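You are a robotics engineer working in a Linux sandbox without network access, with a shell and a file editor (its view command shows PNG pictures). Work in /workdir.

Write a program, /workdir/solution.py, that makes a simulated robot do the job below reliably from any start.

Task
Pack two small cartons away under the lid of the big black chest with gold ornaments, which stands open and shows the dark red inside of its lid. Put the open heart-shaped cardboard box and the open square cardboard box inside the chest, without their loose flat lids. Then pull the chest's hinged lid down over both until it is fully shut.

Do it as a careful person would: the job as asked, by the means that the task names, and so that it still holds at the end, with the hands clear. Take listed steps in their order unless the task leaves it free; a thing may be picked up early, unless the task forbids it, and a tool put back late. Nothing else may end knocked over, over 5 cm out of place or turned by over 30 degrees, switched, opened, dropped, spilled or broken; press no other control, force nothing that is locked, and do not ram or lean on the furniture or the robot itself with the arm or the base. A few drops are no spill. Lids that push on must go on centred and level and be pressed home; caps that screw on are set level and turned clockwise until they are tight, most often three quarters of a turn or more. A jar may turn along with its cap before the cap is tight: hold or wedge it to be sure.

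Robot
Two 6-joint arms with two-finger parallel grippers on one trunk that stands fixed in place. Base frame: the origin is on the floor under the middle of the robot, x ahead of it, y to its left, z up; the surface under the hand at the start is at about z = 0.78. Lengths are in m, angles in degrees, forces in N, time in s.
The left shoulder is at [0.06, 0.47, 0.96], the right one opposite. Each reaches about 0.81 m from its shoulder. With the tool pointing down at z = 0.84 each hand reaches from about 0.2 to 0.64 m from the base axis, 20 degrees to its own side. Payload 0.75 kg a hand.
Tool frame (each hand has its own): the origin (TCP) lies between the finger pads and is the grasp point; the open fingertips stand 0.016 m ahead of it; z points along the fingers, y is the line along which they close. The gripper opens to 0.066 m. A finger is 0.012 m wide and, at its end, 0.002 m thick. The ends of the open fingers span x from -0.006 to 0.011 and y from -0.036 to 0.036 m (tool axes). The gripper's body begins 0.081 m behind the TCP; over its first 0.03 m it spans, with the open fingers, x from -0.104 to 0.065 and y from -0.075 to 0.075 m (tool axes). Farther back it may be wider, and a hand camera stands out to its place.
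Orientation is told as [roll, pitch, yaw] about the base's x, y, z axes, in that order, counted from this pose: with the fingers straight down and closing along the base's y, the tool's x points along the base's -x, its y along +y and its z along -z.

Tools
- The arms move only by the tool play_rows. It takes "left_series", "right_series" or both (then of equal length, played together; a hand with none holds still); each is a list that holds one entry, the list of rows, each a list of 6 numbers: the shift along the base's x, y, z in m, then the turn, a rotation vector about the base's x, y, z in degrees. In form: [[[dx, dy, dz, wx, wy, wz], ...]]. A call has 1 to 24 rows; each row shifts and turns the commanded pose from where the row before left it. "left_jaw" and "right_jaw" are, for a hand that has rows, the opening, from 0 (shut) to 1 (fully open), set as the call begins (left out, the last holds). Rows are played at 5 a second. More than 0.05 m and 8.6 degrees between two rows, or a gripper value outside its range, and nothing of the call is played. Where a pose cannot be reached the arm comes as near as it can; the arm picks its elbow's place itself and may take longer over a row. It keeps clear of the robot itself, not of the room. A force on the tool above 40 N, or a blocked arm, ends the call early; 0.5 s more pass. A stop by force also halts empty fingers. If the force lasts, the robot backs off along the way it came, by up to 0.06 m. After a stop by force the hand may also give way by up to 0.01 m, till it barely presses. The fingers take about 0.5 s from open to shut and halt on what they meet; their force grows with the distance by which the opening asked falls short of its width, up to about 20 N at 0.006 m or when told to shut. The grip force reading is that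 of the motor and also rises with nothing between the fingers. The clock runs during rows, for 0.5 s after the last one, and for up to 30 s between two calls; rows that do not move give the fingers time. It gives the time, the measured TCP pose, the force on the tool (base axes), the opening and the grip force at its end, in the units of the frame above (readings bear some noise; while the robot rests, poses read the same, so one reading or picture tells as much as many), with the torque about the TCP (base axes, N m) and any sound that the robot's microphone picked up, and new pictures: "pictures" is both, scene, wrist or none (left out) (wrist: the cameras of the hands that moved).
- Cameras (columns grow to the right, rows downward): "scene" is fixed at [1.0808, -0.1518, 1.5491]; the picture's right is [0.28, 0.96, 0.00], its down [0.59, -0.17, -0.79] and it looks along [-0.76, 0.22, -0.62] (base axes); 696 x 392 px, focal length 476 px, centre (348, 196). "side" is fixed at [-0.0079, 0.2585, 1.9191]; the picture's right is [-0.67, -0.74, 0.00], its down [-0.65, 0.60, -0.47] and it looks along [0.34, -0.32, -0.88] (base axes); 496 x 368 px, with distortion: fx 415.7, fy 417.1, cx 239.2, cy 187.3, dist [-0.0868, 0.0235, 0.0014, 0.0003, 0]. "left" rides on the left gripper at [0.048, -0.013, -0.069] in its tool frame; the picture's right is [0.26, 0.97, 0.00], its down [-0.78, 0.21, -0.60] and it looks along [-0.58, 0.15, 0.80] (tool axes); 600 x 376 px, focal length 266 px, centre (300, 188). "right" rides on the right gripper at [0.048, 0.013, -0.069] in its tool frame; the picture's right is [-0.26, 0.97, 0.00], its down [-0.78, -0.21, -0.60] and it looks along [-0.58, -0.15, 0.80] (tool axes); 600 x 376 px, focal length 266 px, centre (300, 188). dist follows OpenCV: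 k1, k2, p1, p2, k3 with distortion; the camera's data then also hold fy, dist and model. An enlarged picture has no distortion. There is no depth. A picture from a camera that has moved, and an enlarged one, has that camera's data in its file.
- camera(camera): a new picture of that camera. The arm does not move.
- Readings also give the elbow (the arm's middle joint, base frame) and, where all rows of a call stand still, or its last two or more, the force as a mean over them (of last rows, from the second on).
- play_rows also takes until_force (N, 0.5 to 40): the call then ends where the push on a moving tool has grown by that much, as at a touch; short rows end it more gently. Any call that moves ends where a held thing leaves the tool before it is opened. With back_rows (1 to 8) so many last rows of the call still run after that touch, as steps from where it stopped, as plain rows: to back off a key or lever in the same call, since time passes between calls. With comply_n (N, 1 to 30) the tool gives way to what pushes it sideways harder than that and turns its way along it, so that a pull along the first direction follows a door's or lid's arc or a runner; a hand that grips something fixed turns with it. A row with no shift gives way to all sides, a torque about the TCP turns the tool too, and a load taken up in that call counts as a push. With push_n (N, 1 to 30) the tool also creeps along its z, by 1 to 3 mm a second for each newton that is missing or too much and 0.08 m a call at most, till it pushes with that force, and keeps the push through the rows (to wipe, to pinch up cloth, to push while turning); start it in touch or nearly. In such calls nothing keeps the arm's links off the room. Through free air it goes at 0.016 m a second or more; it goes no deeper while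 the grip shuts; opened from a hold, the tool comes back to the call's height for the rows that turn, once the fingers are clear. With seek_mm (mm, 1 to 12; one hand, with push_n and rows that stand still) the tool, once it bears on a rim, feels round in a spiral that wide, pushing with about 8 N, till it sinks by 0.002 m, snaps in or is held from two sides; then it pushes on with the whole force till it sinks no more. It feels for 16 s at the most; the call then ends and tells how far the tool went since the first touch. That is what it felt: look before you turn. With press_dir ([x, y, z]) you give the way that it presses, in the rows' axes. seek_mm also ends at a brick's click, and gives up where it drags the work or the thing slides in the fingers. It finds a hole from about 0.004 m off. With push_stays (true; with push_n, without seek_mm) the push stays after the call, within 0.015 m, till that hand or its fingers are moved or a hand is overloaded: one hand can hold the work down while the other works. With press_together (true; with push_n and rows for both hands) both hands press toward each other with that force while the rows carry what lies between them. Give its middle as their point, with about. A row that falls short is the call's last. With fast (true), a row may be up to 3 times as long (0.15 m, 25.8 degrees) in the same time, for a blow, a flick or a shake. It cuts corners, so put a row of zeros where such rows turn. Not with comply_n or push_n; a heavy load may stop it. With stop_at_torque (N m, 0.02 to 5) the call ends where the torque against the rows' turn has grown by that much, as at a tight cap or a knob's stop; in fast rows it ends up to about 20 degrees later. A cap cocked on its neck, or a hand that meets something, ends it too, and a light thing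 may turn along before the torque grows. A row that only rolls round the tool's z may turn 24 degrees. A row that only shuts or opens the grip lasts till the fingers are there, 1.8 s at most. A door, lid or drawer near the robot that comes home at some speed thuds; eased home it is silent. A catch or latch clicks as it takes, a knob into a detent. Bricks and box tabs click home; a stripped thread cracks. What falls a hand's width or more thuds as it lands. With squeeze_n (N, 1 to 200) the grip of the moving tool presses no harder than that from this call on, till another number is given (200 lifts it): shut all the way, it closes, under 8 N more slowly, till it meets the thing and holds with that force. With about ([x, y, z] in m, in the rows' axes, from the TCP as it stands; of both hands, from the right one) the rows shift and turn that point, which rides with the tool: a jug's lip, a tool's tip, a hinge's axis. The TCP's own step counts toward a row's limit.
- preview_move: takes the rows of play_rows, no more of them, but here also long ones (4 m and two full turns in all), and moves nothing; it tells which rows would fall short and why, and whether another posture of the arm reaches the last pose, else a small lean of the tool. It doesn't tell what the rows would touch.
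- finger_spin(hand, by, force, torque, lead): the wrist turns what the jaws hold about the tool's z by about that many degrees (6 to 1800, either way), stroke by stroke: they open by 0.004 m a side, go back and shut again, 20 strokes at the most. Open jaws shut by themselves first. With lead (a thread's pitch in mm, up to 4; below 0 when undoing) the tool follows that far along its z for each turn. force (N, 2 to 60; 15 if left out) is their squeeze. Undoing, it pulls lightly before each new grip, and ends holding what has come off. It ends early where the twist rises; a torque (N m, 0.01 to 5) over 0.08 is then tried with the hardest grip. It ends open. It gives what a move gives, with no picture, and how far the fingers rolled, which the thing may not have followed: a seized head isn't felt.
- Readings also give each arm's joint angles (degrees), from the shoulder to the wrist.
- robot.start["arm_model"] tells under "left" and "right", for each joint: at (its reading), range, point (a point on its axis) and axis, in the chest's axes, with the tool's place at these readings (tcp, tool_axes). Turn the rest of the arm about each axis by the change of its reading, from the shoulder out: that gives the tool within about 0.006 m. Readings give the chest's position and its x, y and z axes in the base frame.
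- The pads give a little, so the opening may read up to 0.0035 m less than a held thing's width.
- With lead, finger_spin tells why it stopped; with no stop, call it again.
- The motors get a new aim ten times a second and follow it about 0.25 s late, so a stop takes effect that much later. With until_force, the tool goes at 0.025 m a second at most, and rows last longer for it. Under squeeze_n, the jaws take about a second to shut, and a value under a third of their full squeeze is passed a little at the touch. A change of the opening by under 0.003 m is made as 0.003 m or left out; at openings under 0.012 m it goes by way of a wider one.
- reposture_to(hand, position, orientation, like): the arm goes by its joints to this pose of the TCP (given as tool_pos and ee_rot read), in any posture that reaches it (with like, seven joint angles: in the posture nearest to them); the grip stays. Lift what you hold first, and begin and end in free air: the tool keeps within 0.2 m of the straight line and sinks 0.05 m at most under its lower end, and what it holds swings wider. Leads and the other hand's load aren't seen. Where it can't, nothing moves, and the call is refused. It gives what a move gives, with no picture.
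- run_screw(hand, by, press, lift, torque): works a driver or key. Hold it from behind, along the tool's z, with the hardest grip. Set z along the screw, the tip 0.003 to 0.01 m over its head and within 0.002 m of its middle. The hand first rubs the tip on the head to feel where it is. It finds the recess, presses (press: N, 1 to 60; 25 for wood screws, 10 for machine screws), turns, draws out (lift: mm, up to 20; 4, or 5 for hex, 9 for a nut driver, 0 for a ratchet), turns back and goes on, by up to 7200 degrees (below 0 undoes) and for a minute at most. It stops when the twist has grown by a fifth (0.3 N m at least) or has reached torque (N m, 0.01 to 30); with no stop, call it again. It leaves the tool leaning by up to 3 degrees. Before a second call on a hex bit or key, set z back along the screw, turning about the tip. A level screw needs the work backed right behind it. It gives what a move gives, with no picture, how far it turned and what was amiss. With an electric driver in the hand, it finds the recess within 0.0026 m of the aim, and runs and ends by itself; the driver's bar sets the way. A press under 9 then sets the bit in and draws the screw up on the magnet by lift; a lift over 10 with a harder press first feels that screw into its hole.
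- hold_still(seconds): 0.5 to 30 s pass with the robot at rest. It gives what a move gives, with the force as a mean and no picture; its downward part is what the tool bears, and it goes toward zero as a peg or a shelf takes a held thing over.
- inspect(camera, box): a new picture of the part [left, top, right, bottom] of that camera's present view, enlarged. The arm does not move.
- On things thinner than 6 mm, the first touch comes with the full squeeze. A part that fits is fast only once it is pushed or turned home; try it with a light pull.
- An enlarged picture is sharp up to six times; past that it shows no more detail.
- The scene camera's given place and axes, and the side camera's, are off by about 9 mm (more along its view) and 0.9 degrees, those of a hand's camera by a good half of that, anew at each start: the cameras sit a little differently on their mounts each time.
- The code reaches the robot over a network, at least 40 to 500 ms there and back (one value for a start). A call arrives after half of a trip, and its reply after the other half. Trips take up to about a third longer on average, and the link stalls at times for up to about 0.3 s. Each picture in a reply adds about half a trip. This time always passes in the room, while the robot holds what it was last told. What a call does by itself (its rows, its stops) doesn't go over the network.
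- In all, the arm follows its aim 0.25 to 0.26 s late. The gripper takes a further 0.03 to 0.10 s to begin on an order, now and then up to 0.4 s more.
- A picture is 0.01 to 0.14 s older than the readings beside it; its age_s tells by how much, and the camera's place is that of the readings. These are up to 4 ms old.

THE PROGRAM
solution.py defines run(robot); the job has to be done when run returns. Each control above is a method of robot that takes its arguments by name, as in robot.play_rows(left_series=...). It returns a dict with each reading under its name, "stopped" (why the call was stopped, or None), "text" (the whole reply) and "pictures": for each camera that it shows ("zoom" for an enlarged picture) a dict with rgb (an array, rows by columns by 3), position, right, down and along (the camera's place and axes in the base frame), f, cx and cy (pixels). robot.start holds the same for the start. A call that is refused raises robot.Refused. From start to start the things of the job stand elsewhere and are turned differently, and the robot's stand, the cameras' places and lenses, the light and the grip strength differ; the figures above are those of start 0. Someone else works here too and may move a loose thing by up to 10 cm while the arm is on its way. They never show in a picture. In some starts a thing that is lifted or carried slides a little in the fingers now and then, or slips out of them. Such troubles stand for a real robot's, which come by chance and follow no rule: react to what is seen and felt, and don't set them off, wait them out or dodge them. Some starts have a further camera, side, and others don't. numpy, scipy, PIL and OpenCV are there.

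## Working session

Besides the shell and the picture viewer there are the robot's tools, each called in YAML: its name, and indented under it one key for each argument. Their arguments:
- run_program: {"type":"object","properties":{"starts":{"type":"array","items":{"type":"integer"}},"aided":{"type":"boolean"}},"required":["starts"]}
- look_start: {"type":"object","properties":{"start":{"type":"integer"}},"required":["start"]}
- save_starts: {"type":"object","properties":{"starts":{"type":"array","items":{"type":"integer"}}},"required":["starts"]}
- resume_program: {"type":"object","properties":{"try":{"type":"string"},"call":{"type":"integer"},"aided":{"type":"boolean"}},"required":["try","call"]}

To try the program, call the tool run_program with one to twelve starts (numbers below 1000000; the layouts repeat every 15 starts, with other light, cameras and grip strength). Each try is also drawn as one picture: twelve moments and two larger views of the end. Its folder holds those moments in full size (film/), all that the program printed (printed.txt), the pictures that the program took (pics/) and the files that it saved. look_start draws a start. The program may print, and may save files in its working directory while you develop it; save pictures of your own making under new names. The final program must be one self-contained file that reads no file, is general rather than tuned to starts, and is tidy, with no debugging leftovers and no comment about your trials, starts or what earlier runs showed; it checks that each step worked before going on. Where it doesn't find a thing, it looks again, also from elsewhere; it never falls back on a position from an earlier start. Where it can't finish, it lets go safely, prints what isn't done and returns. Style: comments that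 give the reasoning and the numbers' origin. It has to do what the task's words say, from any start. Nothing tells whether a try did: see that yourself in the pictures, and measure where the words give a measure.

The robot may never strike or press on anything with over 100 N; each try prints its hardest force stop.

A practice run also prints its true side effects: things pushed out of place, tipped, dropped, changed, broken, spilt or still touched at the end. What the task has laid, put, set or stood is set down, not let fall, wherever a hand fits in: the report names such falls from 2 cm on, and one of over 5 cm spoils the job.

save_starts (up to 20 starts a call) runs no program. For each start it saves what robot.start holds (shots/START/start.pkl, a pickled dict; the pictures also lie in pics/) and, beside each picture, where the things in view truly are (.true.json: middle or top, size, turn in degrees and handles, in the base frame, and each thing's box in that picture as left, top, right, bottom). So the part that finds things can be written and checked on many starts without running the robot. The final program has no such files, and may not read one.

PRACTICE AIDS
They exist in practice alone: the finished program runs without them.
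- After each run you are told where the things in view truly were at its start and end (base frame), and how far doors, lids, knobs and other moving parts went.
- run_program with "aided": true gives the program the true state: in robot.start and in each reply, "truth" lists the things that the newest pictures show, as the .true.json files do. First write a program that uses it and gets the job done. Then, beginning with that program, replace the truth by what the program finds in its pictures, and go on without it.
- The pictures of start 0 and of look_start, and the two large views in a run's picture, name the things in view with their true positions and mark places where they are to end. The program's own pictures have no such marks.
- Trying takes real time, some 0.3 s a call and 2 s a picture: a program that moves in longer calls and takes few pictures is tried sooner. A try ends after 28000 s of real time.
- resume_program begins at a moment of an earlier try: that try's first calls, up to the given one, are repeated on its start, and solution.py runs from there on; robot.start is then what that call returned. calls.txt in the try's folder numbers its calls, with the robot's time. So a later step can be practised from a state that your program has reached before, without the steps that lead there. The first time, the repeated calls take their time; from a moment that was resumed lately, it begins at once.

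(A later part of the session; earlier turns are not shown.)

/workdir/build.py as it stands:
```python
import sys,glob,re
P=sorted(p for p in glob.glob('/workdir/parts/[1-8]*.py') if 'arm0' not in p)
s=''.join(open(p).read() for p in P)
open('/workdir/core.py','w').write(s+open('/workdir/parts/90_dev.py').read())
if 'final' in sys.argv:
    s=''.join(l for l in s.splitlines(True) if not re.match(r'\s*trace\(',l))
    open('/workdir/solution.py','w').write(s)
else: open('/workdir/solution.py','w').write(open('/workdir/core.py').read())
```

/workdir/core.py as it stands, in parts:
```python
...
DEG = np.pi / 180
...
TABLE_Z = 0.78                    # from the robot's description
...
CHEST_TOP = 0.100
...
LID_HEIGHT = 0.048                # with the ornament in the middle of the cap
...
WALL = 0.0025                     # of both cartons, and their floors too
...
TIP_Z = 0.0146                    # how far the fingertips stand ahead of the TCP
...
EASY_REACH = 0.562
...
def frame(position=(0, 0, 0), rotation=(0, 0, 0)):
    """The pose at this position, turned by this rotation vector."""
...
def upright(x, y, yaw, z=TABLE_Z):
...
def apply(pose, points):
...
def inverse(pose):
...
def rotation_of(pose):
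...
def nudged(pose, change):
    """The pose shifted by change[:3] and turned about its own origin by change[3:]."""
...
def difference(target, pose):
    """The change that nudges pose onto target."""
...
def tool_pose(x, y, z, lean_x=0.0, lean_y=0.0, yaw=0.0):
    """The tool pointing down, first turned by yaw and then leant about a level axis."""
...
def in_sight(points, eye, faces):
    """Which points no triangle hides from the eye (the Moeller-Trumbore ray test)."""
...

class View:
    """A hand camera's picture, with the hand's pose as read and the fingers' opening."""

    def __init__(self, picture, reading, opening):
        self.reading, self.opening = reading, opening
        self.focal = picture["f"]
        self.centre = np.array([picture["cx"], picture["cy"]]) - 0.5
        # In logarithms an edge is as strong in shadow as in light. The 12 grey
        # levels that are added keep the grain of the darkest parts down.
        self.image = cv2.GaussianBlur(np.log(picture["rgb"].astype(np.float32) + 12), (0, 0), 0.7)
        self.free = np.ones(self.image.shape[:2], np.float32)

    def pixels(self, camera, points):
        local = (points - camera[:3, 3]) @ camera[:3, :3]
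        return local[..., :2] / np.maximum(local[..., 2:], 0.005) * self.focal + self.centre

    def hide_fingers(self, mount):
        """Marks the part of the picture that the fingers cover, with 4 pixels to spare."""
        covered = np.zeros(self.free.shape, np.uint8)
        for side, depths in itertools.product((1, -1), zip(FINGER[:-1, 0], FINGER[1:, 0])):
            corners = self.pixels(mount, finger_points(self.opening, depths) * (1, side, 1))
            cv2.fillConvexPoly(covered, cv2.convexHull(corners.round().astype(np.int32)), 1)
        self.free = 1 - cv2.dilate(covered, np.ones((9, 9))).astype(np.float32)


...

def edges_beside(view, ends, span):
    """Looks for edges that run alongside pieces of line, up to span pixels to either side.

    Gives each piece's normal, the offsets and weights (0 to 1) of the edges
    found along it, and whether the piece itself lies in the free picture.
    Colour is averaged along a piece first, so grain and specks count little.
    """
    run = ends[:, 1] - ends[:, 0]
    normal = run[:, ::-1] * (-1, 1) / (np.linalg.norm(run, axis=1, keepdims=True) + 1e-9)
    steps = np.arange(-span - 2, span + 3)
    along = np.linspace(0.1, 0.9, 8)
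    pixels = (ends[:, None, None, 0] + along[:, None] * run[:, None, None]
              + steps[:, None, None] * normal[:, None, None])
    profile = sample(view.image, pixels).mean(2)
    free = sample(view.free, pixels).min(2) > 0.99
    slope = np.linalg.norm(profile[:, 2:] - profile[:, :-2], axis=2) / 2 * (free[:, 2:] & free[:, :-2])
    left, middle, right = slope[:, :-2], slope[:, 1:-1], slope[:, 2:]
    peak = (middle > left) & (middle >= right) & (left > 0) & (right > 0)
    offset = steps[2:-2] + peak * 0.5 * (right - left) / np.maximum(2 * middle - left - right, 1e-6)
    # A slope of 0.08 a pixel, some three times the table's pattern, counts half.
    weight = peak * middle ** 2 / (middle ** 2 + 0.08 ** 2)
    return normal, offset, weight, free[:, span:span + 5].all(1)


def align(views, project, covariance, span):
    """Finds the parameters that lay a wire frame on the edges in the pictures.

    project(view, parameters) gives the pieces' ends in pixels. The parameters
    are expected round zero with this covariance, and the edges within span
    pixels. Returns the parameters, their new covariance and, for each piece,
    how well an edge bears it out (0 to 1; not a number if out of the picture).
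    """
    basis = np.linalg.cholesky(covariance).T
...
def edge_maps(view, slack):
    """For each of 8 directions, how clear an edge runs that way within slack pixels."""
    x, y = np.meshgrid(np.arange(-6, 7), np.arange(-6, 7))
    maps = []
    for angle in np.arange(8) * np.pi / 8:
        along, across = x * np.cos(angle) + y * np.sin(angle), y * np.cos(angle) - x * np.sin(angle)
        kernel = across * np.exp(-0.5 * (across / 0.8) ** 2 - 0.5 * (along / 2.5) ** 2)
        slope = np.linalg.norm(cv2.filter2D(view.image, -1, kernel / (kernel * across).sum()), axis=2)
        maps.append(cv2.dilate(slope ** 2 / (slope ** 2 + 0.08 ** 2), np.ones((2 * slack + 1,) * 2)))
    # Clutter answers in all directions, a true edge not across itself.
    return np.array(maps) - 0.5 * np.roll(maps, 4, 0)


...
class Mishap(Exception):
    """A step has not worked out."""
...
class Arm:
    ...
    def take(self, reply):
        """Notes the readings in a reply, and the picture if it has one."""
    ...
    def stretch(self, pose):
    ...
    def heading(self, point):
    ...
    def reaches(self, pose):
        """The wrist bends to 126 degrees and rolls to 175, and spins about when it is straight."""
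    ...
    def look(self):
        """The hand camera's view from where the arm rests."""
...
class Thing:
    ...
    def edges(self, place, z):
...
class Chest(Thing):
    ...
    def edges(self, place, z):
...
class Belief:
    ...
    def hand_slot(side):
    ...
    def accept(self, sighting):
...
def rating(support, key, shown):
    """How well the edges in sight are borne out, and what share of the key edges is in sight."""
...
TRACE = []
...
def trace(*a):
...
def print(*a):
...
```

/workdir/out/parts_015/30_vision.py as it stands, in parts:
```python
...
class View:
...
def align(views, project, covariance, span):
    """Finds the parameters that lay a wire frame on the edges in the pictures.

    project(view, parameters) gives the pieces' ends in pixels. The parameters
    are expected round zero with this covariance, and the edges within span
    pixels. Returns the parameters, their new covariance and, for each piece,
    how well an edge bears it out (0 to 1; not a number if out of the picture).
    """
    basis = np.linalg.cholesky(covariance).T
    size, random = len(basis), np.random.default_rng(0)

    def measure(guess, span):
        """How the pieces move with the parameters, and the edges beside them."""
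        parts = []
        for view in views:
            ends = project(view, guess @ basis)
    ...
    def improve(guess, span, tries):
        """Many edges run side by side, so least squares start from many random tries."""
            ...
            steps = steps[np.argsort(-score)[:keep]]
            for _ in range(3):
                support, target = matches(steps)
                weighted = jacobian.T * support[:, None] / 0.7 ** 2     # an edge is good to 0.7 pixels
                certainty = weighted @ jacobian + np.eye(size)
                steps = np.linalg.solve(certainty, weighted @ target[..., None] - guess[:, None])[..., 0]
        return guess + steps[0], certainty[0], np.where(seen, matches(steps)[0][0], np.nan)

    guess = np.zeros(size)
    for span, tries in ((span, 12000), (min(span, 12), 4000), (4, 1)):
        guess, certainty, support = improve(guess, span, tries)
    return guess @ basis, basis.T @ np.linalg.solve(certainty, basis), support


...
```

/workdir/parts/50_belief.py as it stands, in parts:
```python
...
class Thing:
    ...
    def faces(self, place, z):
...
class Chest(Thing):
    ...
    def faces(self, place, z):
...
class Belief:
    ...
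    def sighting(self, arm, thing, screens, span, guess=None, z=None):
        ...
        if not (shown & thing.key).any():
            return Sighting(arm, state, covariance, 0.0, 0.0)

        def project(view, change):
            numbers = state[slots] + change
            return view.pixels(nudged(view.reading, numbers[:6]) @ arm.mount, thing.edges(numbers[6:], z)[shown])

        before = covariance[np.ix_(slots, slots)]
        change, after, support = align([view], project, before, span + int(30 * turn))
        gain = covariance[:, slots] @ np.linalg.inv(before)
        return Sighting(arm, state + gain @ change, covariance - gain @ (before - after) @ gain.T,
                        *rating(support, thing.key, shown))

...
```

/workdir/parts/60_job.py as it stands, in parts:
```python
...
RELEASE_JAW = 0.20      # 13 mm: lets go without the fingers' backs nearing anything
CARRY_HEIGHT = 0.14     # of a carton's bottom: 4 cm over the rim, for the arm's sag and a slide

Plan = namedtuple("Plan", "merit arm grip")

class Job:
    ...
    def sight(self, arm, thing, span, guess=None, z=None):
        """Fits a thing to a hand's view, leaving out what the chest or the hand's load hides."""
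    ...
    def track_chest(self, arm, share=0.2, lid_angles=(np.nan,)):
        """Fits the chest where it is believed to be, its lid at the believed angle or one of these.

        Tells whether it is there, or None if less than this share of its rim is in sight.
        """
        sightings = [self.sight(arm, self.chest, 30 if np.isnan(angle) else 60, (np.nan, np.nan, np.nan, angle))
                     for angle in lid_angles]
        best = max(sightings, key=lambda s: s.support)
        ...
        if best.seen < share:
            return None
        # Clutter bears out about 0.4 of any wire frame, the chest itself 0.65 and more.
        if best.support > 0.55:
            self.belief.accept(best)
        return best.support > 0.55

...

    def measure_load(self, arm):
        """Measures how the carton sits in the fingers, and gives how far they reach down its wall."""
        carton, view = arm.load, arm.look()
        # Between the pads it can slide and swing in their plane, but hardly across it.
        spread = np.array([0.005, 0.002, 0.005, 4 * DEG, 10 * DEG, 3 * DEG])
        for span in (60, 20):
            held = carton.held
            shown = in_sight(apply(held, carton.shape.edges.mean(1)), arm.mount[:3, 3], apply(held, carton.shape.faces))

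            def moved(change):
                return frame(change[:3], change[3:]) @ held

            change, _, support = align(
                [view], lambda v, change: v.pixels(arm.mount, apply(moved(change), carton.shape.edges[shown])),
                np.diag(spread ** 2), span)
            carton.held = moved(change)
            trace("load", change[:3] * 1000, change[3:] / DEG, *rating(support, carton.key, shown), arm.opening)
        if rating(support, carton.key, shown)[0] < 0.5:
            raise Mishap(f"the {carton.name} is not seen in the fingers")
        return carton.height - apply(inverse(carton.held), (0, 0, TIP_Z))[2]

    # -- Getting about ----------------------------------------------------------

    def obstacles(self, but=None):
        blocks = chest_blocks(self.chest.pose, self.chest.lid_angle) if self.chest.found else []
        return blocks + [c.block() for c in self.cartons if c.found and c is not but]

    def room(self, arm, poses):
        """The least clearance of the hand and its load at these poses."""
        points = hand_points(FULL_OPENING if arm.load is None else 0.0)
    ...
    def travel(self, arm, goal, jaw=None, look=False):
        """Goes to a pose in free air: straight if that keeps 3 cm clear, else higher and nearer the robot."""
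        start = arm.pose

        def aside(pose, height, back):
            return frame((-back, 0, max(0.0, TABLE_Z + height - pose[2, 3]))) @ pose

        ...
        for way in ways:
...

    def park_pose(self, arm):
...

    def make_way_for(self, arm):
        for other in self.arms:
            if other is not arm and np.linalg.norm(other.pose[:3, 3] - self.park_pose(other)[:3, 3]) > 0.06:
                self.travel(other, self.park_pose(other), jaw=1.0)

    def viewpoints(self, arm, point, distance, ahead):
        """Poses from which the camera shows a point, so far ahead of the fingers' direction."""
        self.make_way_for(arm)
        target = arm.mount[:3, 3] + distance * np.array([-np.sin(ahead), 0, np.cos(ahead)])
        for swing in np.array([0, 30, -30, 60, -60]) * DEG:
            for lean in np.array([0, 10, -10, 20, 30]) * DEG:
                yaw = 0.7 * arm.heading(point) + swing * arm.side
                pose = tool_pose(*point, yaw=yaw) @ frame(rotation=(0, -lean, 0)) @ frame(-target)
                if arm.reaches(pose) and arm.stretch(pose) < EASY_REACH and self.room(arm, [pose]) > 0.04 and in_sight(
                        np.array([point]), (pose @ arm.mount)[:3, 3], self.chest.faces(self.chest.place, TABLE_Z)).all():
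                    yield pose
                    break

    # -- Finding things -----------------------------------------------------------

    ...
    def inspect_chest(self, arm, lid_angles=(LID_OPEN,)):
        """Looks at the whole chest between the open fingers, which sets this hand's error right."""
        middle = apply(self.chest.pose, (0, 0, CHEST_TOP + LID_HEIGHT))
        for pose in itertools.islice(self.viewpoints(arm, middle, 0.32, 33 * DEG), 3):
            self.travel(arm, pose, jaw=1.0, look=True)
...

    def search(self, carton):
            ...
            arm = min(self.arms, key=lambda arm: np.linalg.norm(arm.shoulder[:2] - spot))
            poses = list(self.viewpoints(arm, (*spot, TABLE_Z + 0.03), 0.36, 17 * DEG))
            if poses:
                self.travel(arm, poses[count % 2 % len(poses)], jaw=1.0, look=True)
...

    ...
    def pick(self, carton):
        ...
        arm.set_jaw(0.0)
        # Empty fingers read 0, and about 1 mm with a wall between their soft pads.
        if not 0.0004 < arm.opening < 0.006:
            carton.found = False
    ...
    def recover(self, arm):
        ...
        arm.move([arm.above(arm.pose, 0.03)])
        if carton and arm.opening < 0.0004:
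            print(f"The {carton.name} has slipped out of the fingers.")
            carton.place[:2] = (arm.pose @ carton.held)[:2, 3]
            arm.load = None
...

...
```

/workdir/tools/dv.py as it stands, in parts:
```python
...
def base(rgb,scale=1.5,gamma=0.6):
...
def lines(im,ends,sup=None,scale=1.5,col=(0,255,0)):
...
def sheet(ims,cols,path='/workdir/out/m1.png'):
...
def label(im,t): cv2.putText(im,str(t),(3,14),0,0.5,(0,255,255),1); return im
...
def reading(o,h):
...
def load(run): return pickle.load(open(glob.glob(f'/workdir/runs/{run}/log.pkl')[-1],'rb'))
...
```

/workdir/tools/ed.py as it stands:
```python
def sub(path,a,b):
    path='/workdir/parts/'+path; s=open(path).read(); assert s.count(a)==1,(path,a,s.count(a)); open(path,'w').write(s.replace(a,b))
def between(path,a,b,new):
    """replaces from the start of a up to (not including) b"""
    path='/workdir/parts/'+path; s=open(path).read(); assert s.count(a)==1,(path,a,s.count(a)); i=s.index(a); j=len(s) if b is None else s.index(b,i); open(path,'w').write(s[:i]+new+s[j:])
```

```bash
cd /workdir/tools && python - <<'E'
from ed import *
f='30_vision.py'
sub(f,'''        self.image = cv2.GaussianBlur(np.log(picture["rgb"].astype(np.float32) + 12), (0, 0), 0.7)
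''','''        image = np.log(picture["rgb"].astype(np.float32) + 12)
        fine, coarse = (cv2.GaussianBlur(image, (0, 0), sigma) for sigma in (0.7, 2.5))
        # A soft lens flattens all edges. How much is told by what more blur does to the steepest
        # ones: a ratio of 2.6 is that of a sharp camera, and others are scaled up to match it.
        ratio = np.divide(*(np.percentile(np.hypot(*np.gradient(i.mean(2))), 99.5) + 1e-6 for i in (fine, coarse)))
        self.image = fine * np.float32(np.sqrt((2.6 ** 2 - 1) / (np.clip(ratio, 1.8, 2.6) ** 2 - 1)))
''')
sub(f,'def edges_beside(view, ends, span):','def edges_beside(view, ends, span, contrast):')
sub(f,'''    # A slope of 0.08 a pixel, some three times the table's pattern, counts half.
    weight = peak * middle ** 2 / (middle ** 2 + 0.08 ** 2)''','''    weight = peak * middle ** 2 / (middle ** 2 + contrast ** 2)''')
sub(f,'def align(views, project, covariance, span):','def align(views, project, covariance, span, contrast=CONTRAST):')
sub(f,'edges_beside(view, ends, span)\n            moves','edges_beside(view, ends, span, contrast)\n            moves')
sub(f,'''class View:
''','''# An edge with this slope (of the logarithm, per pixel) counts half. It is some three times the table's pattern.
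CONTRAST = 0.08


class View:
''')
sub('35_find.py','(slope ** 2 + 0.08 ** 2)','(slope ** 2 + CONTRAST ** 2)')
sub('60_job.py','np.diag(spread ** 2), span)','np.diag(spread ** 2), span, LOAD_CONTRAST)')
sub('60_job.py','Plan = namedtuple','LOAD_CONTRAST = 0.04\nPlan = namedtuple')
E
cd .. && python build.py && cd tools && cat > evl.py <<'E'
from dv import *
import core; from core import *
core._print=lambda *a:None
class R: pass
_L={}
def cases(kinds,runs='*'):
    for f in sorted(glob.glob(f'/workdir/runs/{runs}/cases.pkl')):
        for c in pickle.load(open(f,'rb')):
            if c['kind'] in kinds: yield c
def setup(c):
    if c['run'] not in _L:
        _L.clear(); L=load(c['run']); r=R(); r.start=L[0][2]; _L[c['run']]=L,Job(r)
    L,J=_L[c['run']]; arm=J.arms[c['arm']=='right']; arm.take(L[c['call']][2]); arm.mount=c['mount']; arm.rgb=L[c['call']][2]['pictures'][c['arm']]['rgb']
    J.belief.state[:]=c['state']; J.belief.covariance=c['cov'].copy(); J.belief.directions=dict(c['dirs']); J.chest.found=True
    for k,z in zip(J.cartons,c['zs']): k.z=z
    arm.load=None if c['load'] is None else J.cartons[c['load']]
    if arm.load: arm.load.held=c['held'].copy()
    return J,arm
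def drawload(arm,held,sc=0.7,t=''):
    k=arm.load; shown=in_sight(apply(held,k.shape.edges.mean(1)),arm.mount[:3,3],apply(held,k.shape.faces))
    return label(lines(base(arm.rgb,sc),arm.look().pixels(arm.mount,apply(held,k.shape.edges[shown])),None,sc),t)
E
cat > tload.py <<'E'
from evl import *
rng=np.random.default_rng(1)
for con in map(float,sys.argv[1:]):
    core.LOAD_CONTRAST=con; res=[]
    for n,c in enumerate(cases(['load'])):
        if n%2 and '68' not in c['run']: continue
        if '68' in c['run'] and c['load']==1 and c['call']>64: continue
        J,arm=setup(c); outs=[]
        for k in range(3):
            ch=np.zeros(6) if k==0 else np.r_[rng.normal(0,[.003,.0007]),-rng.uniform(0,.009),rng.normal(0,[1.5*DEG,3*DEG,1*DEG])]
            arm.load.held=frame(ch[:3],ch[3:])@c['held']; TRACE.clear()
            try: J.measure_load(arm)
            except Mishap: pass
            outs.append((apply(arm.load.held,arm.load.hull),float(TRACE[-1].split()[-3])))
        best=max(outs,key=lambda o:o[1])
        res.append((c['run'],c['call'],c['load'],[np.linalg.norm(o[0]-best[0],axis=1).max()*1000 for o in outs],[o[1] for o in outs],np.linalg.norm(best[0]-apply(c['out'],arm.load.hull),axis=1).max()*1000))
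    E=np.array([r[3] for r in res]); S=np.array([r[4] for r in res])
    print(con,len(res),'err>3',(E>3).sum(),'>6',(E>6).sum(),'best sup pct',np.percentile(S.max(1),[0,5,50]).round(2),'wrong sup',np.sort(S[E>6]).round(2))
    for r in res:
        if max(r[3])>6 or r[5]>4: print('  ',r[0][-2:],r[1],r[2],np.round(r[3],1),r[4],round(r[5],1))
E
export OMP_NUM_THREADS=1 OPENBLAS_NUM_THREADS=1; (python tload.py 0.08 0.025 > ../out/c1.txt &  python tload.py 0.04 > ../out/c2.txt; wait); cat ../out/c1.txt ../out/c2.txt
```

```text
(no output)
```

```bash
cd /workdir/tools && cat ../out/c1.txt ../out/c2.txt; ls ../runs/*/cases.pkl | wc -l; timeout 100 python tload.py 0.04; echo rc $?
```

```text
15
rc 0
```

```bash
cd /workdir/tools && sed -i 's/^class R: pass/from builtins import print\nclass R: pass/' evl.py && export OMP_NUM_THREADS=1 OPENBLAS_NUM_THREADS=1; (python tload.py 0.08 0.025 > ../out/c1.txt &  python tload.py 0.04 > ../out/c2.txt; wait); cat ../out/c1.txt ../out/c2.txt
```

```text
0.08 94 err>3 7 >6 7 best sup pct [0.6  0.71 0.78] wrong sup [0.4  0.56 0.59 0.61 0.63 0.66 0.67]
   50 74 1 [0.  8.1 0. ] [0.919, 0.555, 0.919] 0.0
   64 82 1 [ 0.   0.4 12.3] [0.778, 0.695, 0.609] 0.0
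   66 81 1 [0.  6.6 6.4] [0.766, 0.663, 0.666] 0.0
   67 83 1 [ 0.  17.4  0. ] [0.814, 0.587, 0.814] 0.0
   68 64 1 [8.1 6.8 0. ] [0.401, 0.634, 0.697] 10.8
0.025 94 err>3 19 >6 15 best sup pct [0.66 0.78 0.86] wrong sup [0.44 0.48 0.52 0.55 0.57 0.58 0.59 0.59 0.59 0.61 0.62 0.66 0.69 0.77
 0.8 ]
   45 39 0 [ 0.   0.  21.4] [0.789, 0.786, 0.517] 0.1
   45 94 1 [ 0.  14.8  0. ] [0.862, 0.613, 0.862] 0.1
   50 70 1 [4.1 0.  0. ] [0.653, 0.74, 0.739] 5.8
   50 74 1 [ 0.  15.4  8.6] [0.951, 0.594, 0.553] 0.0
   50 82 1 [ 6.7  0.  20. ] [0.686, 0.785, 0.58] 3.2
   57 72 1 [10.7 10.7  0. ] [0.482, 0.574, 0.858] 0.1
   65 72 1 [0.  6.4 0. ] [0.913, 0.655, 0.913] 0.1
   65 80 1 [ 0.   0.  10.2] [0.933, 0.933, 0.619] 0.1
   62 85 1 [ 0.  15.5  0. ] [0.824, 0.591, 0.825] 0.2
   66 81 1 [ 8.9  0.  17. ] [0.774, 0.876, 0.801] 0.2
   68 64 1 [9.1 0.  7.2] [0.587, 0.657, 0.438] 16.1
   69 25 0 [2.1 2.3 0. ] [0.701, 0.712, 0.736] 4.9
0.04 94 err>3 13 >6 7 best sup pct [0.68 0.77 0.83] wrong sup [0.52 0.53 0.67 0.7  0.72 0.74 0.76]
   50 70 1 [0.1 0.  2.4] [0.662, 0.681, 0.584] 6.5
   50 74 1 [ 0.  11.6  6.1] [0.945, 0.52, 0.698] 0.0
   62 98 1 [10.3  0.   0. ] [0.762, 0.792, 0.792] 2.5
   66 81 1 [0.  8.8 5.4] [0.848, 0.737, 0.744] 0.1
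   67 83 1 [ 0.  14.5  0. ] [0.82, 0.674, 0.82] 0.4
   68 64 1 [8.8 7.9 0. ] [0.722, 0.526, 0.806] 13.8
```

```bash
cd /workdir/tools && rm -f ../out/m1.png; python - <<'E'
from evl import *
ims=[]
for c in cases(['load']):
    if (c['run'][-2:],c['call']) in (('68',64),('66',81),('67',83),('50',70),('62',98),('64',82)):
        J,arm=setup(c); ims.append(drawload(arm,c['held'],0.85,f"{c['run'][-2:]} {c['call']} prior")); 
        d=difference(c['out'],c['held']); D=c['out']@inverse(c['held']); print(c['run'],(D[:3,3]*1000).round(1),(rotation_of(D)/DEG).round(1))
sheet(ims,3)
D=np.array([(c['load'],c['call'],*(lambda D:np.r_[D[:3,3]*1000,rotation_of(D)/DEG])(c['out']@inverse(c['held']))) for c in cases(['load']) if '68' not in c['run']])
first=np.array([abs(c['held'][0,3]-0)>-1 and np.allclose(c['held'][1,:3]@[0,0,1],0,atol=1e-9) for c in cases(['load']) if '68' not in c['run']])
np.set_printoptions(precision=1,suppress=True,linewidth=150)
for k in (0,1):
    for f in (True,False):
        d=D[(D[:,0]==k)&(first==f)][:,2:]; print(k,f,len(d),'mean',d.mean(0),'sd',d.std(0),'max',np.abs(d).max(0))
print(D[(~first)&(np.abs(D[:,2:5]).max(1)>1.5)])
E
```

```text
015_start50 [-0.   0.  -0.1] [ 0.1 -0.1 -0. ]
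016_start64 [-0.1 -0.1  0.2] [0.1 0.2 0.1]
017_start62 [ 0. -0.  1.] [0.6 1.8 0.2]
017_start66 [ 0.  -0.   4.5] [0.1 1.1 0.1]
017_start67 [-0.  -0.   0.3] [0.2 0.4 0.1]
017_start68 [-8.1  0.7  1.8] [ 0.8  3.1 -0.5]
0 True 14 mean [-0.5  0.1 -0.5 -0.  -0.1 -0.1] sd [0.6 0.4 0.7 0.4 0.3 1.5] max [1.7 1.2 2.3 1.2 0.8 2.8]
0 False 70 mean [-0.   0.   0.3  0.   0.2  0. ] sd [0.2 0.2 1.3 0.4 1.  0.2] max [1.1 1.2 7.  2.5 5.7 1.8]
1 True 15 mean [-0.1 -0.1 -1.4 -0.  -0.1  0.4] sd [0.7 0.1 0.6 0.3 0.2 0.2] max [1.3 0.3 2.7 0.6 0.6 0.6]
1 False 74 mean [-0.   0.   0.7 -0.   0.2 -0. ] sd [0.1 0.1 1.8 0.2 0.5 0.1] max [0.7 0.3 7.1 0.6 2.2 0.5]
[[  0.   39.   -1.1  -0.1   5.6   0.4   5.7   0. ]
 [  1.   69.   -0.3  -0.2   7.1   0.1   1.    0.1]
 [  1.   86.   -0.2   0.    4.6   0.4   0.2  -0.1]
 [  1.  119.    0.2   0.1   4.6  -0.4   2.2   0. ]
 [  0.   25.   -0.4  -0.    1.6  -0.    2.    0.1]
 [  0.   25.   -0.1   0.1   7.   -0.5  -1.   -0.2]
 [  1.   70.   -0.7  -0.1   5.5   0.    0.6   0. ]
 [  1.   79.   -0.6   0.    6.2   0.2   0.6  -0.2]
 [  0.   27.   -0.3  -0.    4.6  -0.2  -1.7  -0.2]
 [  1.   95.   -0.1  -0.    4.2   0.1   1.3   0. ]
 [  0.   25.   -0.7   0.1   3.8  -0.    4.7   0.1]
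 [  0.   28.   -0.4   0.    2.2  -0.1   2.2   0.1]
 [  1.   70.    0.3   0.1   6.   -0.2   2.2   0. ]
 [  1.   81.    0.   -0.    4.5   0.1   1.1   0.1]
 [  1.   73.   -0.    0.    6.3  -0.1   1.3  -0. ]]
```

View /workdir/out/m1.png

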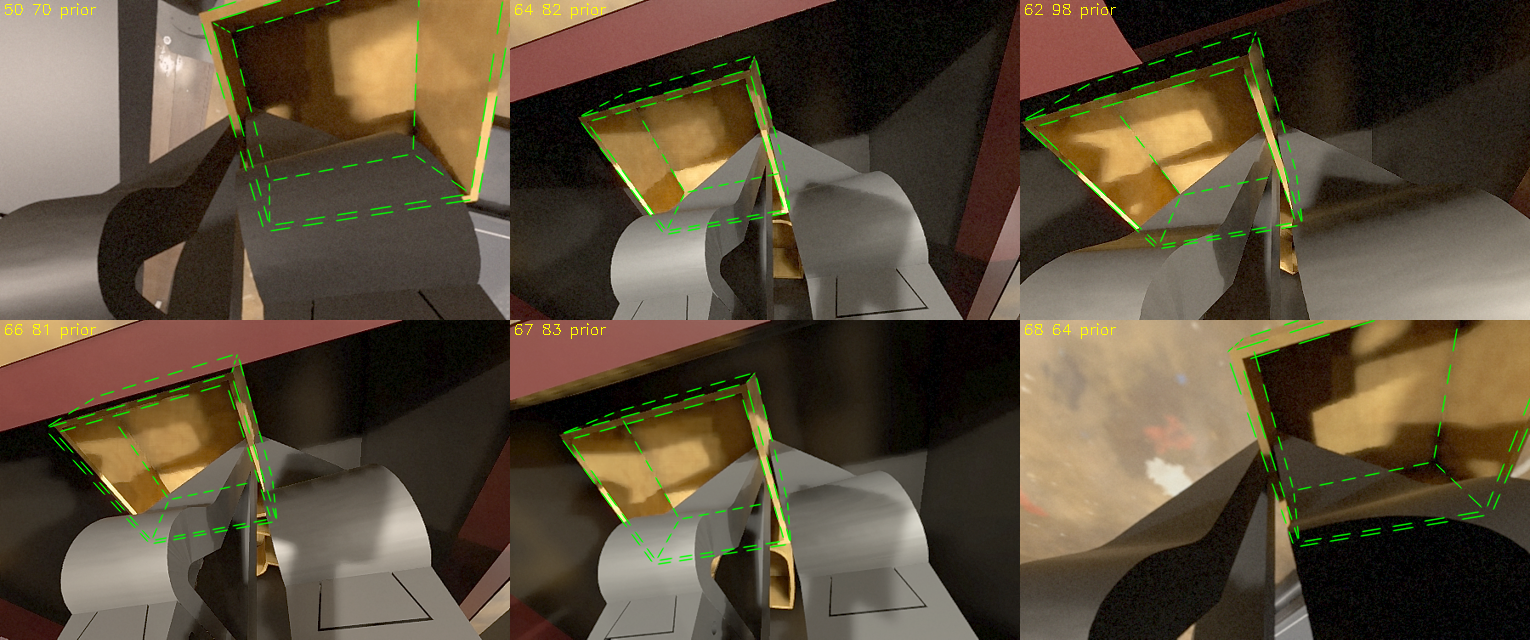

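```bash
cd /workdir/tools && python - <<'E'
from ed import *
f='30_vision.py'
sub(f,'def edges_beside(view, ends, span, contrast):','def edges_beside(view, ends, span):')
sub(f,'middle ** 2 + contrast ** 2','middle ** 2 + CONTRAST ** 2')
sub(f,'def align(views, project, covariance, span, contrast=CONTRAST):','def align(views, project, covariance, span):')
sub(f,'edges_beside(view, ends, span, contrast)','edges_beside(view, ends, span)')
f='60_job.py'
sub(f,'LOAD_CONTRAST = 0.04\n','')
between(f,'    def measure_load(self, arm):','    # -- Getting about','''    def measure_load(self, arm):
        """Measures how the carton sits in the fingers, and gives how far they reach down its wall."""
        carton, view = arm.load, arm.look()
        if arm.opening < EMPTY:
            raise Mishap(f"the {carton.name} has slipped out of the fingers")
        # Between the pads it slides toward the tips and swings in their plane, and does little else.
        spread = np.array([0.0012, 0.0006, 0.002, 1 * DEG, 3 * DEG, 1.5 * DEG])

        def fit(held):
            shape = carton.shape
            shown = in_sight(apply(held, shape.edges.mean(1)), arm.mount[:3, 3], apply(held, shape.faces))

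            def project(view, change):
                return view.pixels(arm.mount, apply(frame(change[:3], change[3:]) @ held, shape.edges[shown]))

            change, _, support = align([view], project, np.diag(spread ** 2), 24)
            return rating(support, carton.key, shown)[0], frame(change[:3], change[3:]) @ held

        support, held = max((fit(frame((0, 0, slide)) @ carton.held) for slide in (0, 0.004, 0.008, 0.012)),
                            key=lambda result: result[0])
        trace("load", (held @ inverse(carton.held))[:3, 3] * 1000, rotation_of(held @ inverse(carton.held)) / DEG, support, 0.0, arm.opening)
        # If shadows spoil the picture the last measurement stands: the fingers still feel the wall.
        if support > GOOD_FIT:
            carton.held = held
        return carton.height - apply(inverse(carton.held), (0, 0, TIP_Z))[2]

''')
sub(f,'''CARRY_HEIGHT = 0.14 ''','''EMPTY = 0.0004          # shut fingers read 0, and about 1 mm with a wall between their soft pads
GOOD_FIT = 0.55         # clutter bears out about 0.4 of any wire frame, the thing itself 0.65 and more
CARRY_HEIGHT = 0.14 ''')
sub(f,'''        # Clutter bears out about 0.4 of any wire frame, the chest itself 0.65 and more.
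        if best.support > 0.55:
            self.belief.accept(best)
        return best.support > 0.55''','''        if best.support > GOOD_FIT:
            self.belief.accept(best)
        return best.support > GOOD_FIT''')
sub(f,'''        # Empty fingers read 0, and about 1 mm with a wall between their soft pads.
        if not 0.0004 < arm.opening < 0.006:''','''        if not EMPTY < arm.opening < 2 * WALL:''')
sub(f,'''        if carton and arm.opening < 0.0004:
            print(f"The {carton.name} has slipped out of the fingers.")
''','''        if carton and arm.opening < EMPTY:
''')
E
cd .. && python build.py && cd tools && sed -i 's/np.r_\[rng.normal(0,\[.003,.0007\]),-rng.uniform(0,.009),rng.normal(0,\[1.5\*DEG,3\*DEG,1\*DEG\])\]/np.r_[rng.normal(0,[.001,.0005]),-rng.uniform(0,.007),rng.normal(0,[.7*DEG,2.5*DEG,.8*DEG])]/; s/if n%2 and/if n%2!=int(con) and/' tload.py && export OMP_NUM_THREADS=1 OPENBLAS_NUM_THREADS=1; time (python tload.py 0 > ../out/c1.txt &  python tload.py 1 > ../out/c2.txt; wait); cat ../out/c1.txt ../out/c2.txt
```

```text
0.0 94 err>3 3 >6 3 best sup pct [0.62 0.69 0.78] wrong sup [0.63 0.66 0.66]
   66 81 1 [8.9 0.  8.9] [0.659, 0.683, 0.659] 8.6
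   68 64 1 [0.  9.8 0.5] [0.661, 0.634, 0.605] 9.4
1.0 93 err>3 3 >6 1 best sup pct [0.66 0.71 0.8 ] wrong sup [0.76]
   62 95 1 [10.7  0.1  0. ] [0.757, 0.76, 0.763] 11.0
   68 64 1 [0.4 0.  0.6] [0.661, 0.664, 0.658] 9.5
real	0m51.226s
user	1m37.024s
sys	0m4.137s
```

```bash
cd /workdir/tools && rm -f ../out/m1.png; python - <<'E'
from evl import *
ims=[]; np.set_printoptions(precision=1,suppress=True,linewidth=150)
for c in cases(['load']):
    if (c['run'][-2:],c['call']) in (('68',64),('66',81),('62',95)):
        J,arm=setup(c); ims.append(drawload(arm,c['out'],1.2,f"{c['run'][-2:]} {c['call']} old"))
        TRACE.clear(); J.measure_load(arm); print(TRACE[-1]); ims.append(drawload(arm,arm.load.held,1.2,"new"))
        D=c['out']@inverse(c['held']); print(c['run'],(D[:3,3]*1000).round(1),(rotation_of(D)/DEG).round(1))
sheet([i[:300] for i in ims],2)
E
```

```text
[-1] load [-0.09 -0.04  4.09] [ 0.081  0.997 -0.045] 0.757 0.000 0.001
017_start62 [-0.1 -0.   4.2] [0.1 1.3 0. ]
[-1] load [ 0.02 -0.05  4.61] [0.09 1.31 0.14] 0.659 0.000 0.001
017_start66 [ 0.  -0.   4.5] [0.1 1.1 0.1]
[-1] load [ 0.348 -0.079  0.733] [ 0.333 -0.433  0.829] 0.661 0.000 0.001
017_start68 [-8.1  0.7  1.8] [ 0.8  3.1 -0.5]
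```

View /workdir/out/m1.png

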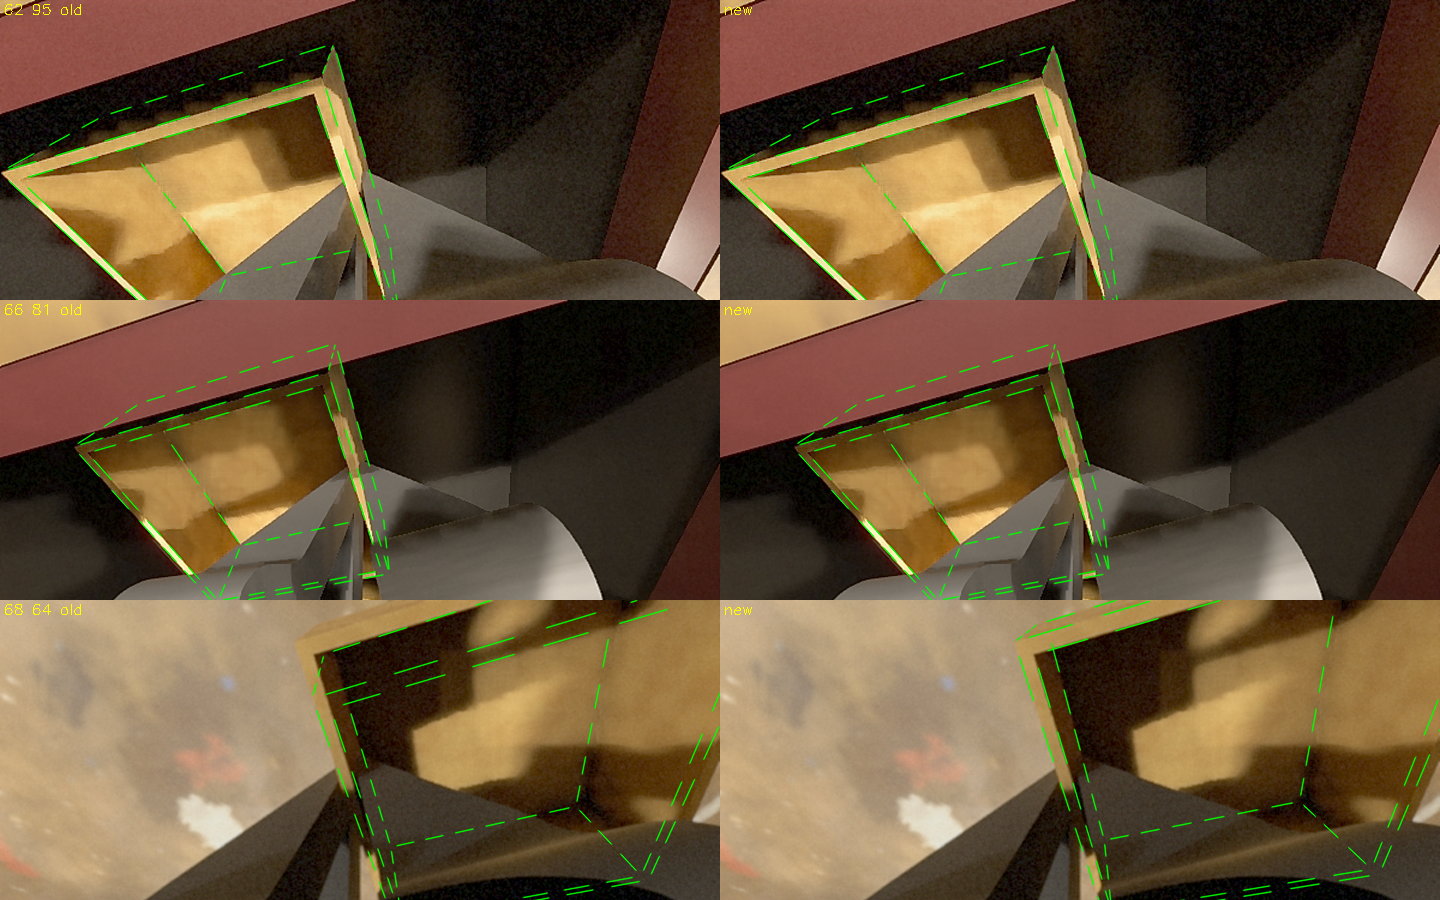

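```bash
cd /workdir/tools && python - <<'E'
from ed import *
f='60_job.py'
sub(f,'''            return rating(support, carton.key, shown)[0], frame(change[:3], change[3:]) @ held
''','''            # With edges lost in shadow a wrong fit can do as well as the right one, but needs more change.
            merit = rating(support, carton.key, shown)[0] - 0.005 * ((change / spread) ** 2).sum()
            return merit, frame(change[:3], change[3:]) @ held
''')
sub(f,'''        support, held = max((fit(frame((0, 0, slide)) @ carton.held) for slide in (0, 0.004, 0.008, 0.012)),
                            key=lambda result: result[0])''','''        merit, held = max((fit(frame((0, 0, slide)) @ carton.held) for slide in (0, 0.004, 0.008, 0.012)),
                          key=lambda result: result[0])''')
sub(f,'/ DEG, support, 0.0, arm.opening)','/ DEG, merit, 0.0, arm.opening)')
sub(f,'''        if support > GOOD_FIT:
            carton.held''','''        if merit > GOOD_FIT:
            carton.held''')
E
cd .. && python build.py && cd tools && cat > tchest.py <<'E'
from evl import *
np.set_printoptions(precision=1,suppress=True,linewidth=150)
rng=np.random.default_rng(1); res=[]
for n,c in enumerate(cases(['track_chest'])):
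    J,arm=setup(c); v=arm.look(); turn=np.linalg.norm(v.reading[:3,2]-c['dirs'][arm.side])/np.sqrt(2)
    if turn<0.6 or v.reading[2,2]<-0.6: continue
    outs=[]; t=time.time()
    for k in range(8):
        J,arm=setup(c); sl=J.belief.hand_slot(arm.side)
        if k: J.belief.state[sl]+=rng.normal(0,1,6)*np.r_[[.002]*3,[.5*DEG]*3]
        s=J.sight(arm,J.chest,c['span'],c['guess'],c['z'])
        P=inverse(upright(*s.state[12:15]))@nudged(v.reading,s.state[sl]); outs.append((P[:3,3],s.support,s.state[sl]-c['state'][sl]))
    best=max(outs,key=lambda o:o[1]); E=np.array([np.linalg.norm(o[0]-best[0])*1000 for o in outs])
    print(c['run'][-2:],c['call'],c['arm'][0],f"{c['support']:.2f} {best[1]:.2f}",best[2]*np.r_[[1000]*3,[1/DEG]*3],'bad',[(round(e),round(o[1],2)) for e,o in zip(E.tolist(),outs) if e>4],round((time.time()-t)/8,2))
E
export OMP_NUM_THREADS=1 OPENBLAS_NUM_THREADS=1; (python tload.py 0 > ../out/c1.txt;  python tload.py 1 >> ../out/c1.txt) & python tchest.py | sed 's/np.float64//g'; wait; cat ../out/c1.txt
```

```text
45 120 r 0.68 0.69 [1.8 4.6 3.7 1.7 2.4 3.5] bad [] 0.33
49 145 r 0.71 0.71 [ 8.3 -2.1  4.8 -1.7  4.8  1.7] bad [] 0.36
50 99 l 0.73 0.74 [-9.8 -5.3 -9.2  3.6  0.8  2.8] bad [] 0.34
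57 100 l 0.67 0.68 [15.1  9.5 14.9 -1.  -2.5  2.6] bad [] 0.32
60 113 r 0.70 0.70 [1.7 6.1 3.4 0.7 2.4 3.1] bad [] 0.32
64 95 r 0.69 0.69 [ 9.   1.1  4.7 -2.9  4.3  1.5] bad [] 0.33
65 97 l 0.73 0.76 [-8.6 -6.4 -8.8  3.2  0.1  3.2] bad [] 0.33
61 118 r 0.67 0.70 [ 9.4 -3.6  5.1 -0.3 -4.5 -5.1] bad [] 0.31
62 112 l 0.74 0.77 [-1.2 -4.2 -4.2  2.4 -1.3  3.1] bad [] 0.33
63 99 l 0.55 0.60 [-4.8 -7.9 -1.3 -0.5  2.3 -3.2] bad [] 0.3
63 104 l 0.55 0.59 [-6.  -7.5 -1.6 -0.6  2.1 -3.4] bad [] 0.32
63 109 l 0.55 0.58 [-5.5 -7.4 -2.3 -0.6  2.1 -3.5] bad [] 0.32
63 114 l 0.55 0.60 [-5.9 -6.4 -0.3 -0.7  1.7 -3.5] bad [] 0.32
66 95 l 0.48 0.73 [13.1  5.6 17.  -4.2 -5.   0.9] bad [(17, (0.48)), (22, (0.49)), (22, (0.48))] 0.33
66 100 l 0.64 0.74 [13.1  5.7 15.2 -4.3 -4.9  1. ] bad [(17, (0.49)), (19, (0.49))] 0.32
67 99 l 0.73 0.75 [-4.1 -9.6  2.6 -3.2 -3.7  0.4] bad [] 0.32
69 99 r 0.70 0.70 [ 8.3 -0.4  9.2  1.1 -2.2 -0.1] bad [] 0.31
70 98 l 0.73 0.74 [-15.5 -11.5  -4.   -0.9  -0.4  -1.7] bad [] 0.31
0.0 94 err>3 3 >6 2 best sup pct [0.62 0.69 0.78] wrong sup [0.66 0.66]
   66 81 1 [8.9 0.  8.9] [0.658, 0.659, 0.655] 8.6
   68 64 1 [0.  5.  0.5] [0.658, 0.628, 0.591] 9.4
1.0 93 err>3 3 >6 2 best sup pct [0.66 0.7  0.79] wrong sup [0.71 0.74]
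   62 95 1 [ 0.  10.7 12.1] [0.757, 0.743, 0.712] 0.4
   68 64 1 [0.  0.4 0.2] [0.658, 0.65, 0.647] 9.4
```

```bash
cd /workdir/tools && python - <<'E'
from ed import *
f='30_vision.py'
sub(f,'def align(views, project, covariance, span):','def align(views, project, covariance, span, starts=1):')
sub(f,'''    pixels. Returns the parameters, their new covariance and, for each piece,
    how well an edge bears it out (0 to 1; not a number if out of the picture).
''','''    pixels of one of so many starts. Returns the parameters, their new covariance and,
    for each piece, how well an edge bears it out (0 to 1; NaN if out of the picture).
''')
sub(f,'''    guess = np.zeros(size)
    for span, tries in ((span, 12000), (min(span, 12), 4000), (4, 1)):
        guess, certainty, support = improve(guess, span, tries)
    return''','''    def settle(guess):
        for width, tries in ((span, 12000), (min(span, 12), 4000), (4, 1)):
            guess, certainty, support = improve(guess, width, tries)
        return guess, certainty, support

    fits = map(settle, np.r_[np.zeros((1, size)), random.normal(size=(starts - 1, size))])
    guess, certainty, support = max(fits, key=lambda fit: np.nansum(fit[2]) - 0.5 * fit[0] @ fit[0])
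    return''')
sub('50_belief.py','before, span + int(30 * turn))','before, span + int(30 * turn), 1 + int(6 * turn))')
f='60_job.py'
between(f,'    def viewpoints(self','    # -- Finding things','''    def viewpoints(self, arm, point, distance, ahead):
        """Poses from which the camera shows a point, so far ahead of the fingers' direction."""
        target = arm.mount[:3, 3] + distance * np.array([-np.sin(ahead), 0, np.cos(ahead)])
        poses = []
        for swing in np.array([0, 30, -30, 60, -60]) * DEG:
            for lean in np.array([0, 10, -10, 20, 30]) * DEG:
                yaw = 0.7 * arm.heading(point) + swing * arm.side
                pose = tool_pose(*point, yaw=yaw) @ frame(rotation=(0, -lean, 0)) @ frame(-target)
                if arm.reaches(pose) and arm.stretch(pose) < EASY_REACH and self.room(arm, [pose]) > 0.04:
                    poses.append(pose)
                    break
        return poses

''')
sub(f,'''        middle = apply(self.chest.pose, (0, 0, CHEST_TOP + LID_HEIGHT))
        for pose in itertools.islice(self.viewpoints(arm, middle, 0.32, 33 * DEG), 3):''','''        for pose in self.viewpoints(arm, apply(self.chest.pose, (0, 0, CHEST_TOP)), 0.36, 30 * DEG)[:3]:''')
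sub(f,'''            poses = list(self.viewpoints(arm, (*spot, TABLE_Z + 0.03), 0.36, 17 * DEG))
''','''            point, chest = np.r_[spot, TABLE_Z + 0.03], self.chest.faces(self.chest.place, TABLE_Z)
            poses = [pose for pose in self.viewpoints(arm, point, 0.36, 17 * DEG)
                     if in_sight(point[None], (pose @ arm.mount)[:3, 3], chest).all()]
''')
sub(f,'''        start = arm.pose

        def aside(''','''        for other in self.arms:
            if other is not arm and not self.parked(other) and not np.allclose(goal, self.park_pose(arm)):
                self.travel(other, self.park_pose(other), jaw=1.0)
        start = arm.pose

        def aside(''')
sub(f,'''        """Goes to a pose in free air: straight if that keeps 3 cm clear, else higher and nearer the robot."""''','''        """Goes to a pose in free air: straight if that keeps 3 cm clear, else higher and nearer the robot.

        Only one hand at a time is away from its parking place.
        """''')
between(f,'    def make_way_for(self','    def viewpoints(','''    def parked(self, arm):
        return np.linalg.norm(arm.pose[:3, 3] - self.park_pose(arm)[:3, 3]) < 0.06

''')
sub(f,'''        self.make_way_for(arm)
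''','')
E
cd .. && python build.py && cd tools && python tchest.py | sed 's/np.float64//g' | grep -E "^6[36]|\[\("
```

```text
63 99 l 0.55 0.60 [-4.6 -7.8 -1.2 -0.5  2.3 -3.2] bad [(12, (0.51))] 1.75
63 104 l 0.55 0.60 [-5.8 -8.  -1.6 -0.6  2.1 -3.5] bad [(9, (0.52))] 1.87
63 109 l 0.55 0.60 [-5.5 -7.3 -2.4 -0.7  2.1 -3.5] bad [(16, (0.5))] 1.87
63 114 l 0.55 0.60 [-5.9 -6.4 -0.3 -0.7  1.7 -3.5] bad [(15, (0.51)), (15, (0.52))] 1.89
66 95 l 0.48 0.74 [13.6  5.2 16.5 -4.3 -4.9  0.8] bad [] 2.01
66 100 l 0.64 0.75 [12.8  5.6 16.2 -4.2 -5.1  0.9] bad [] 1.91
```

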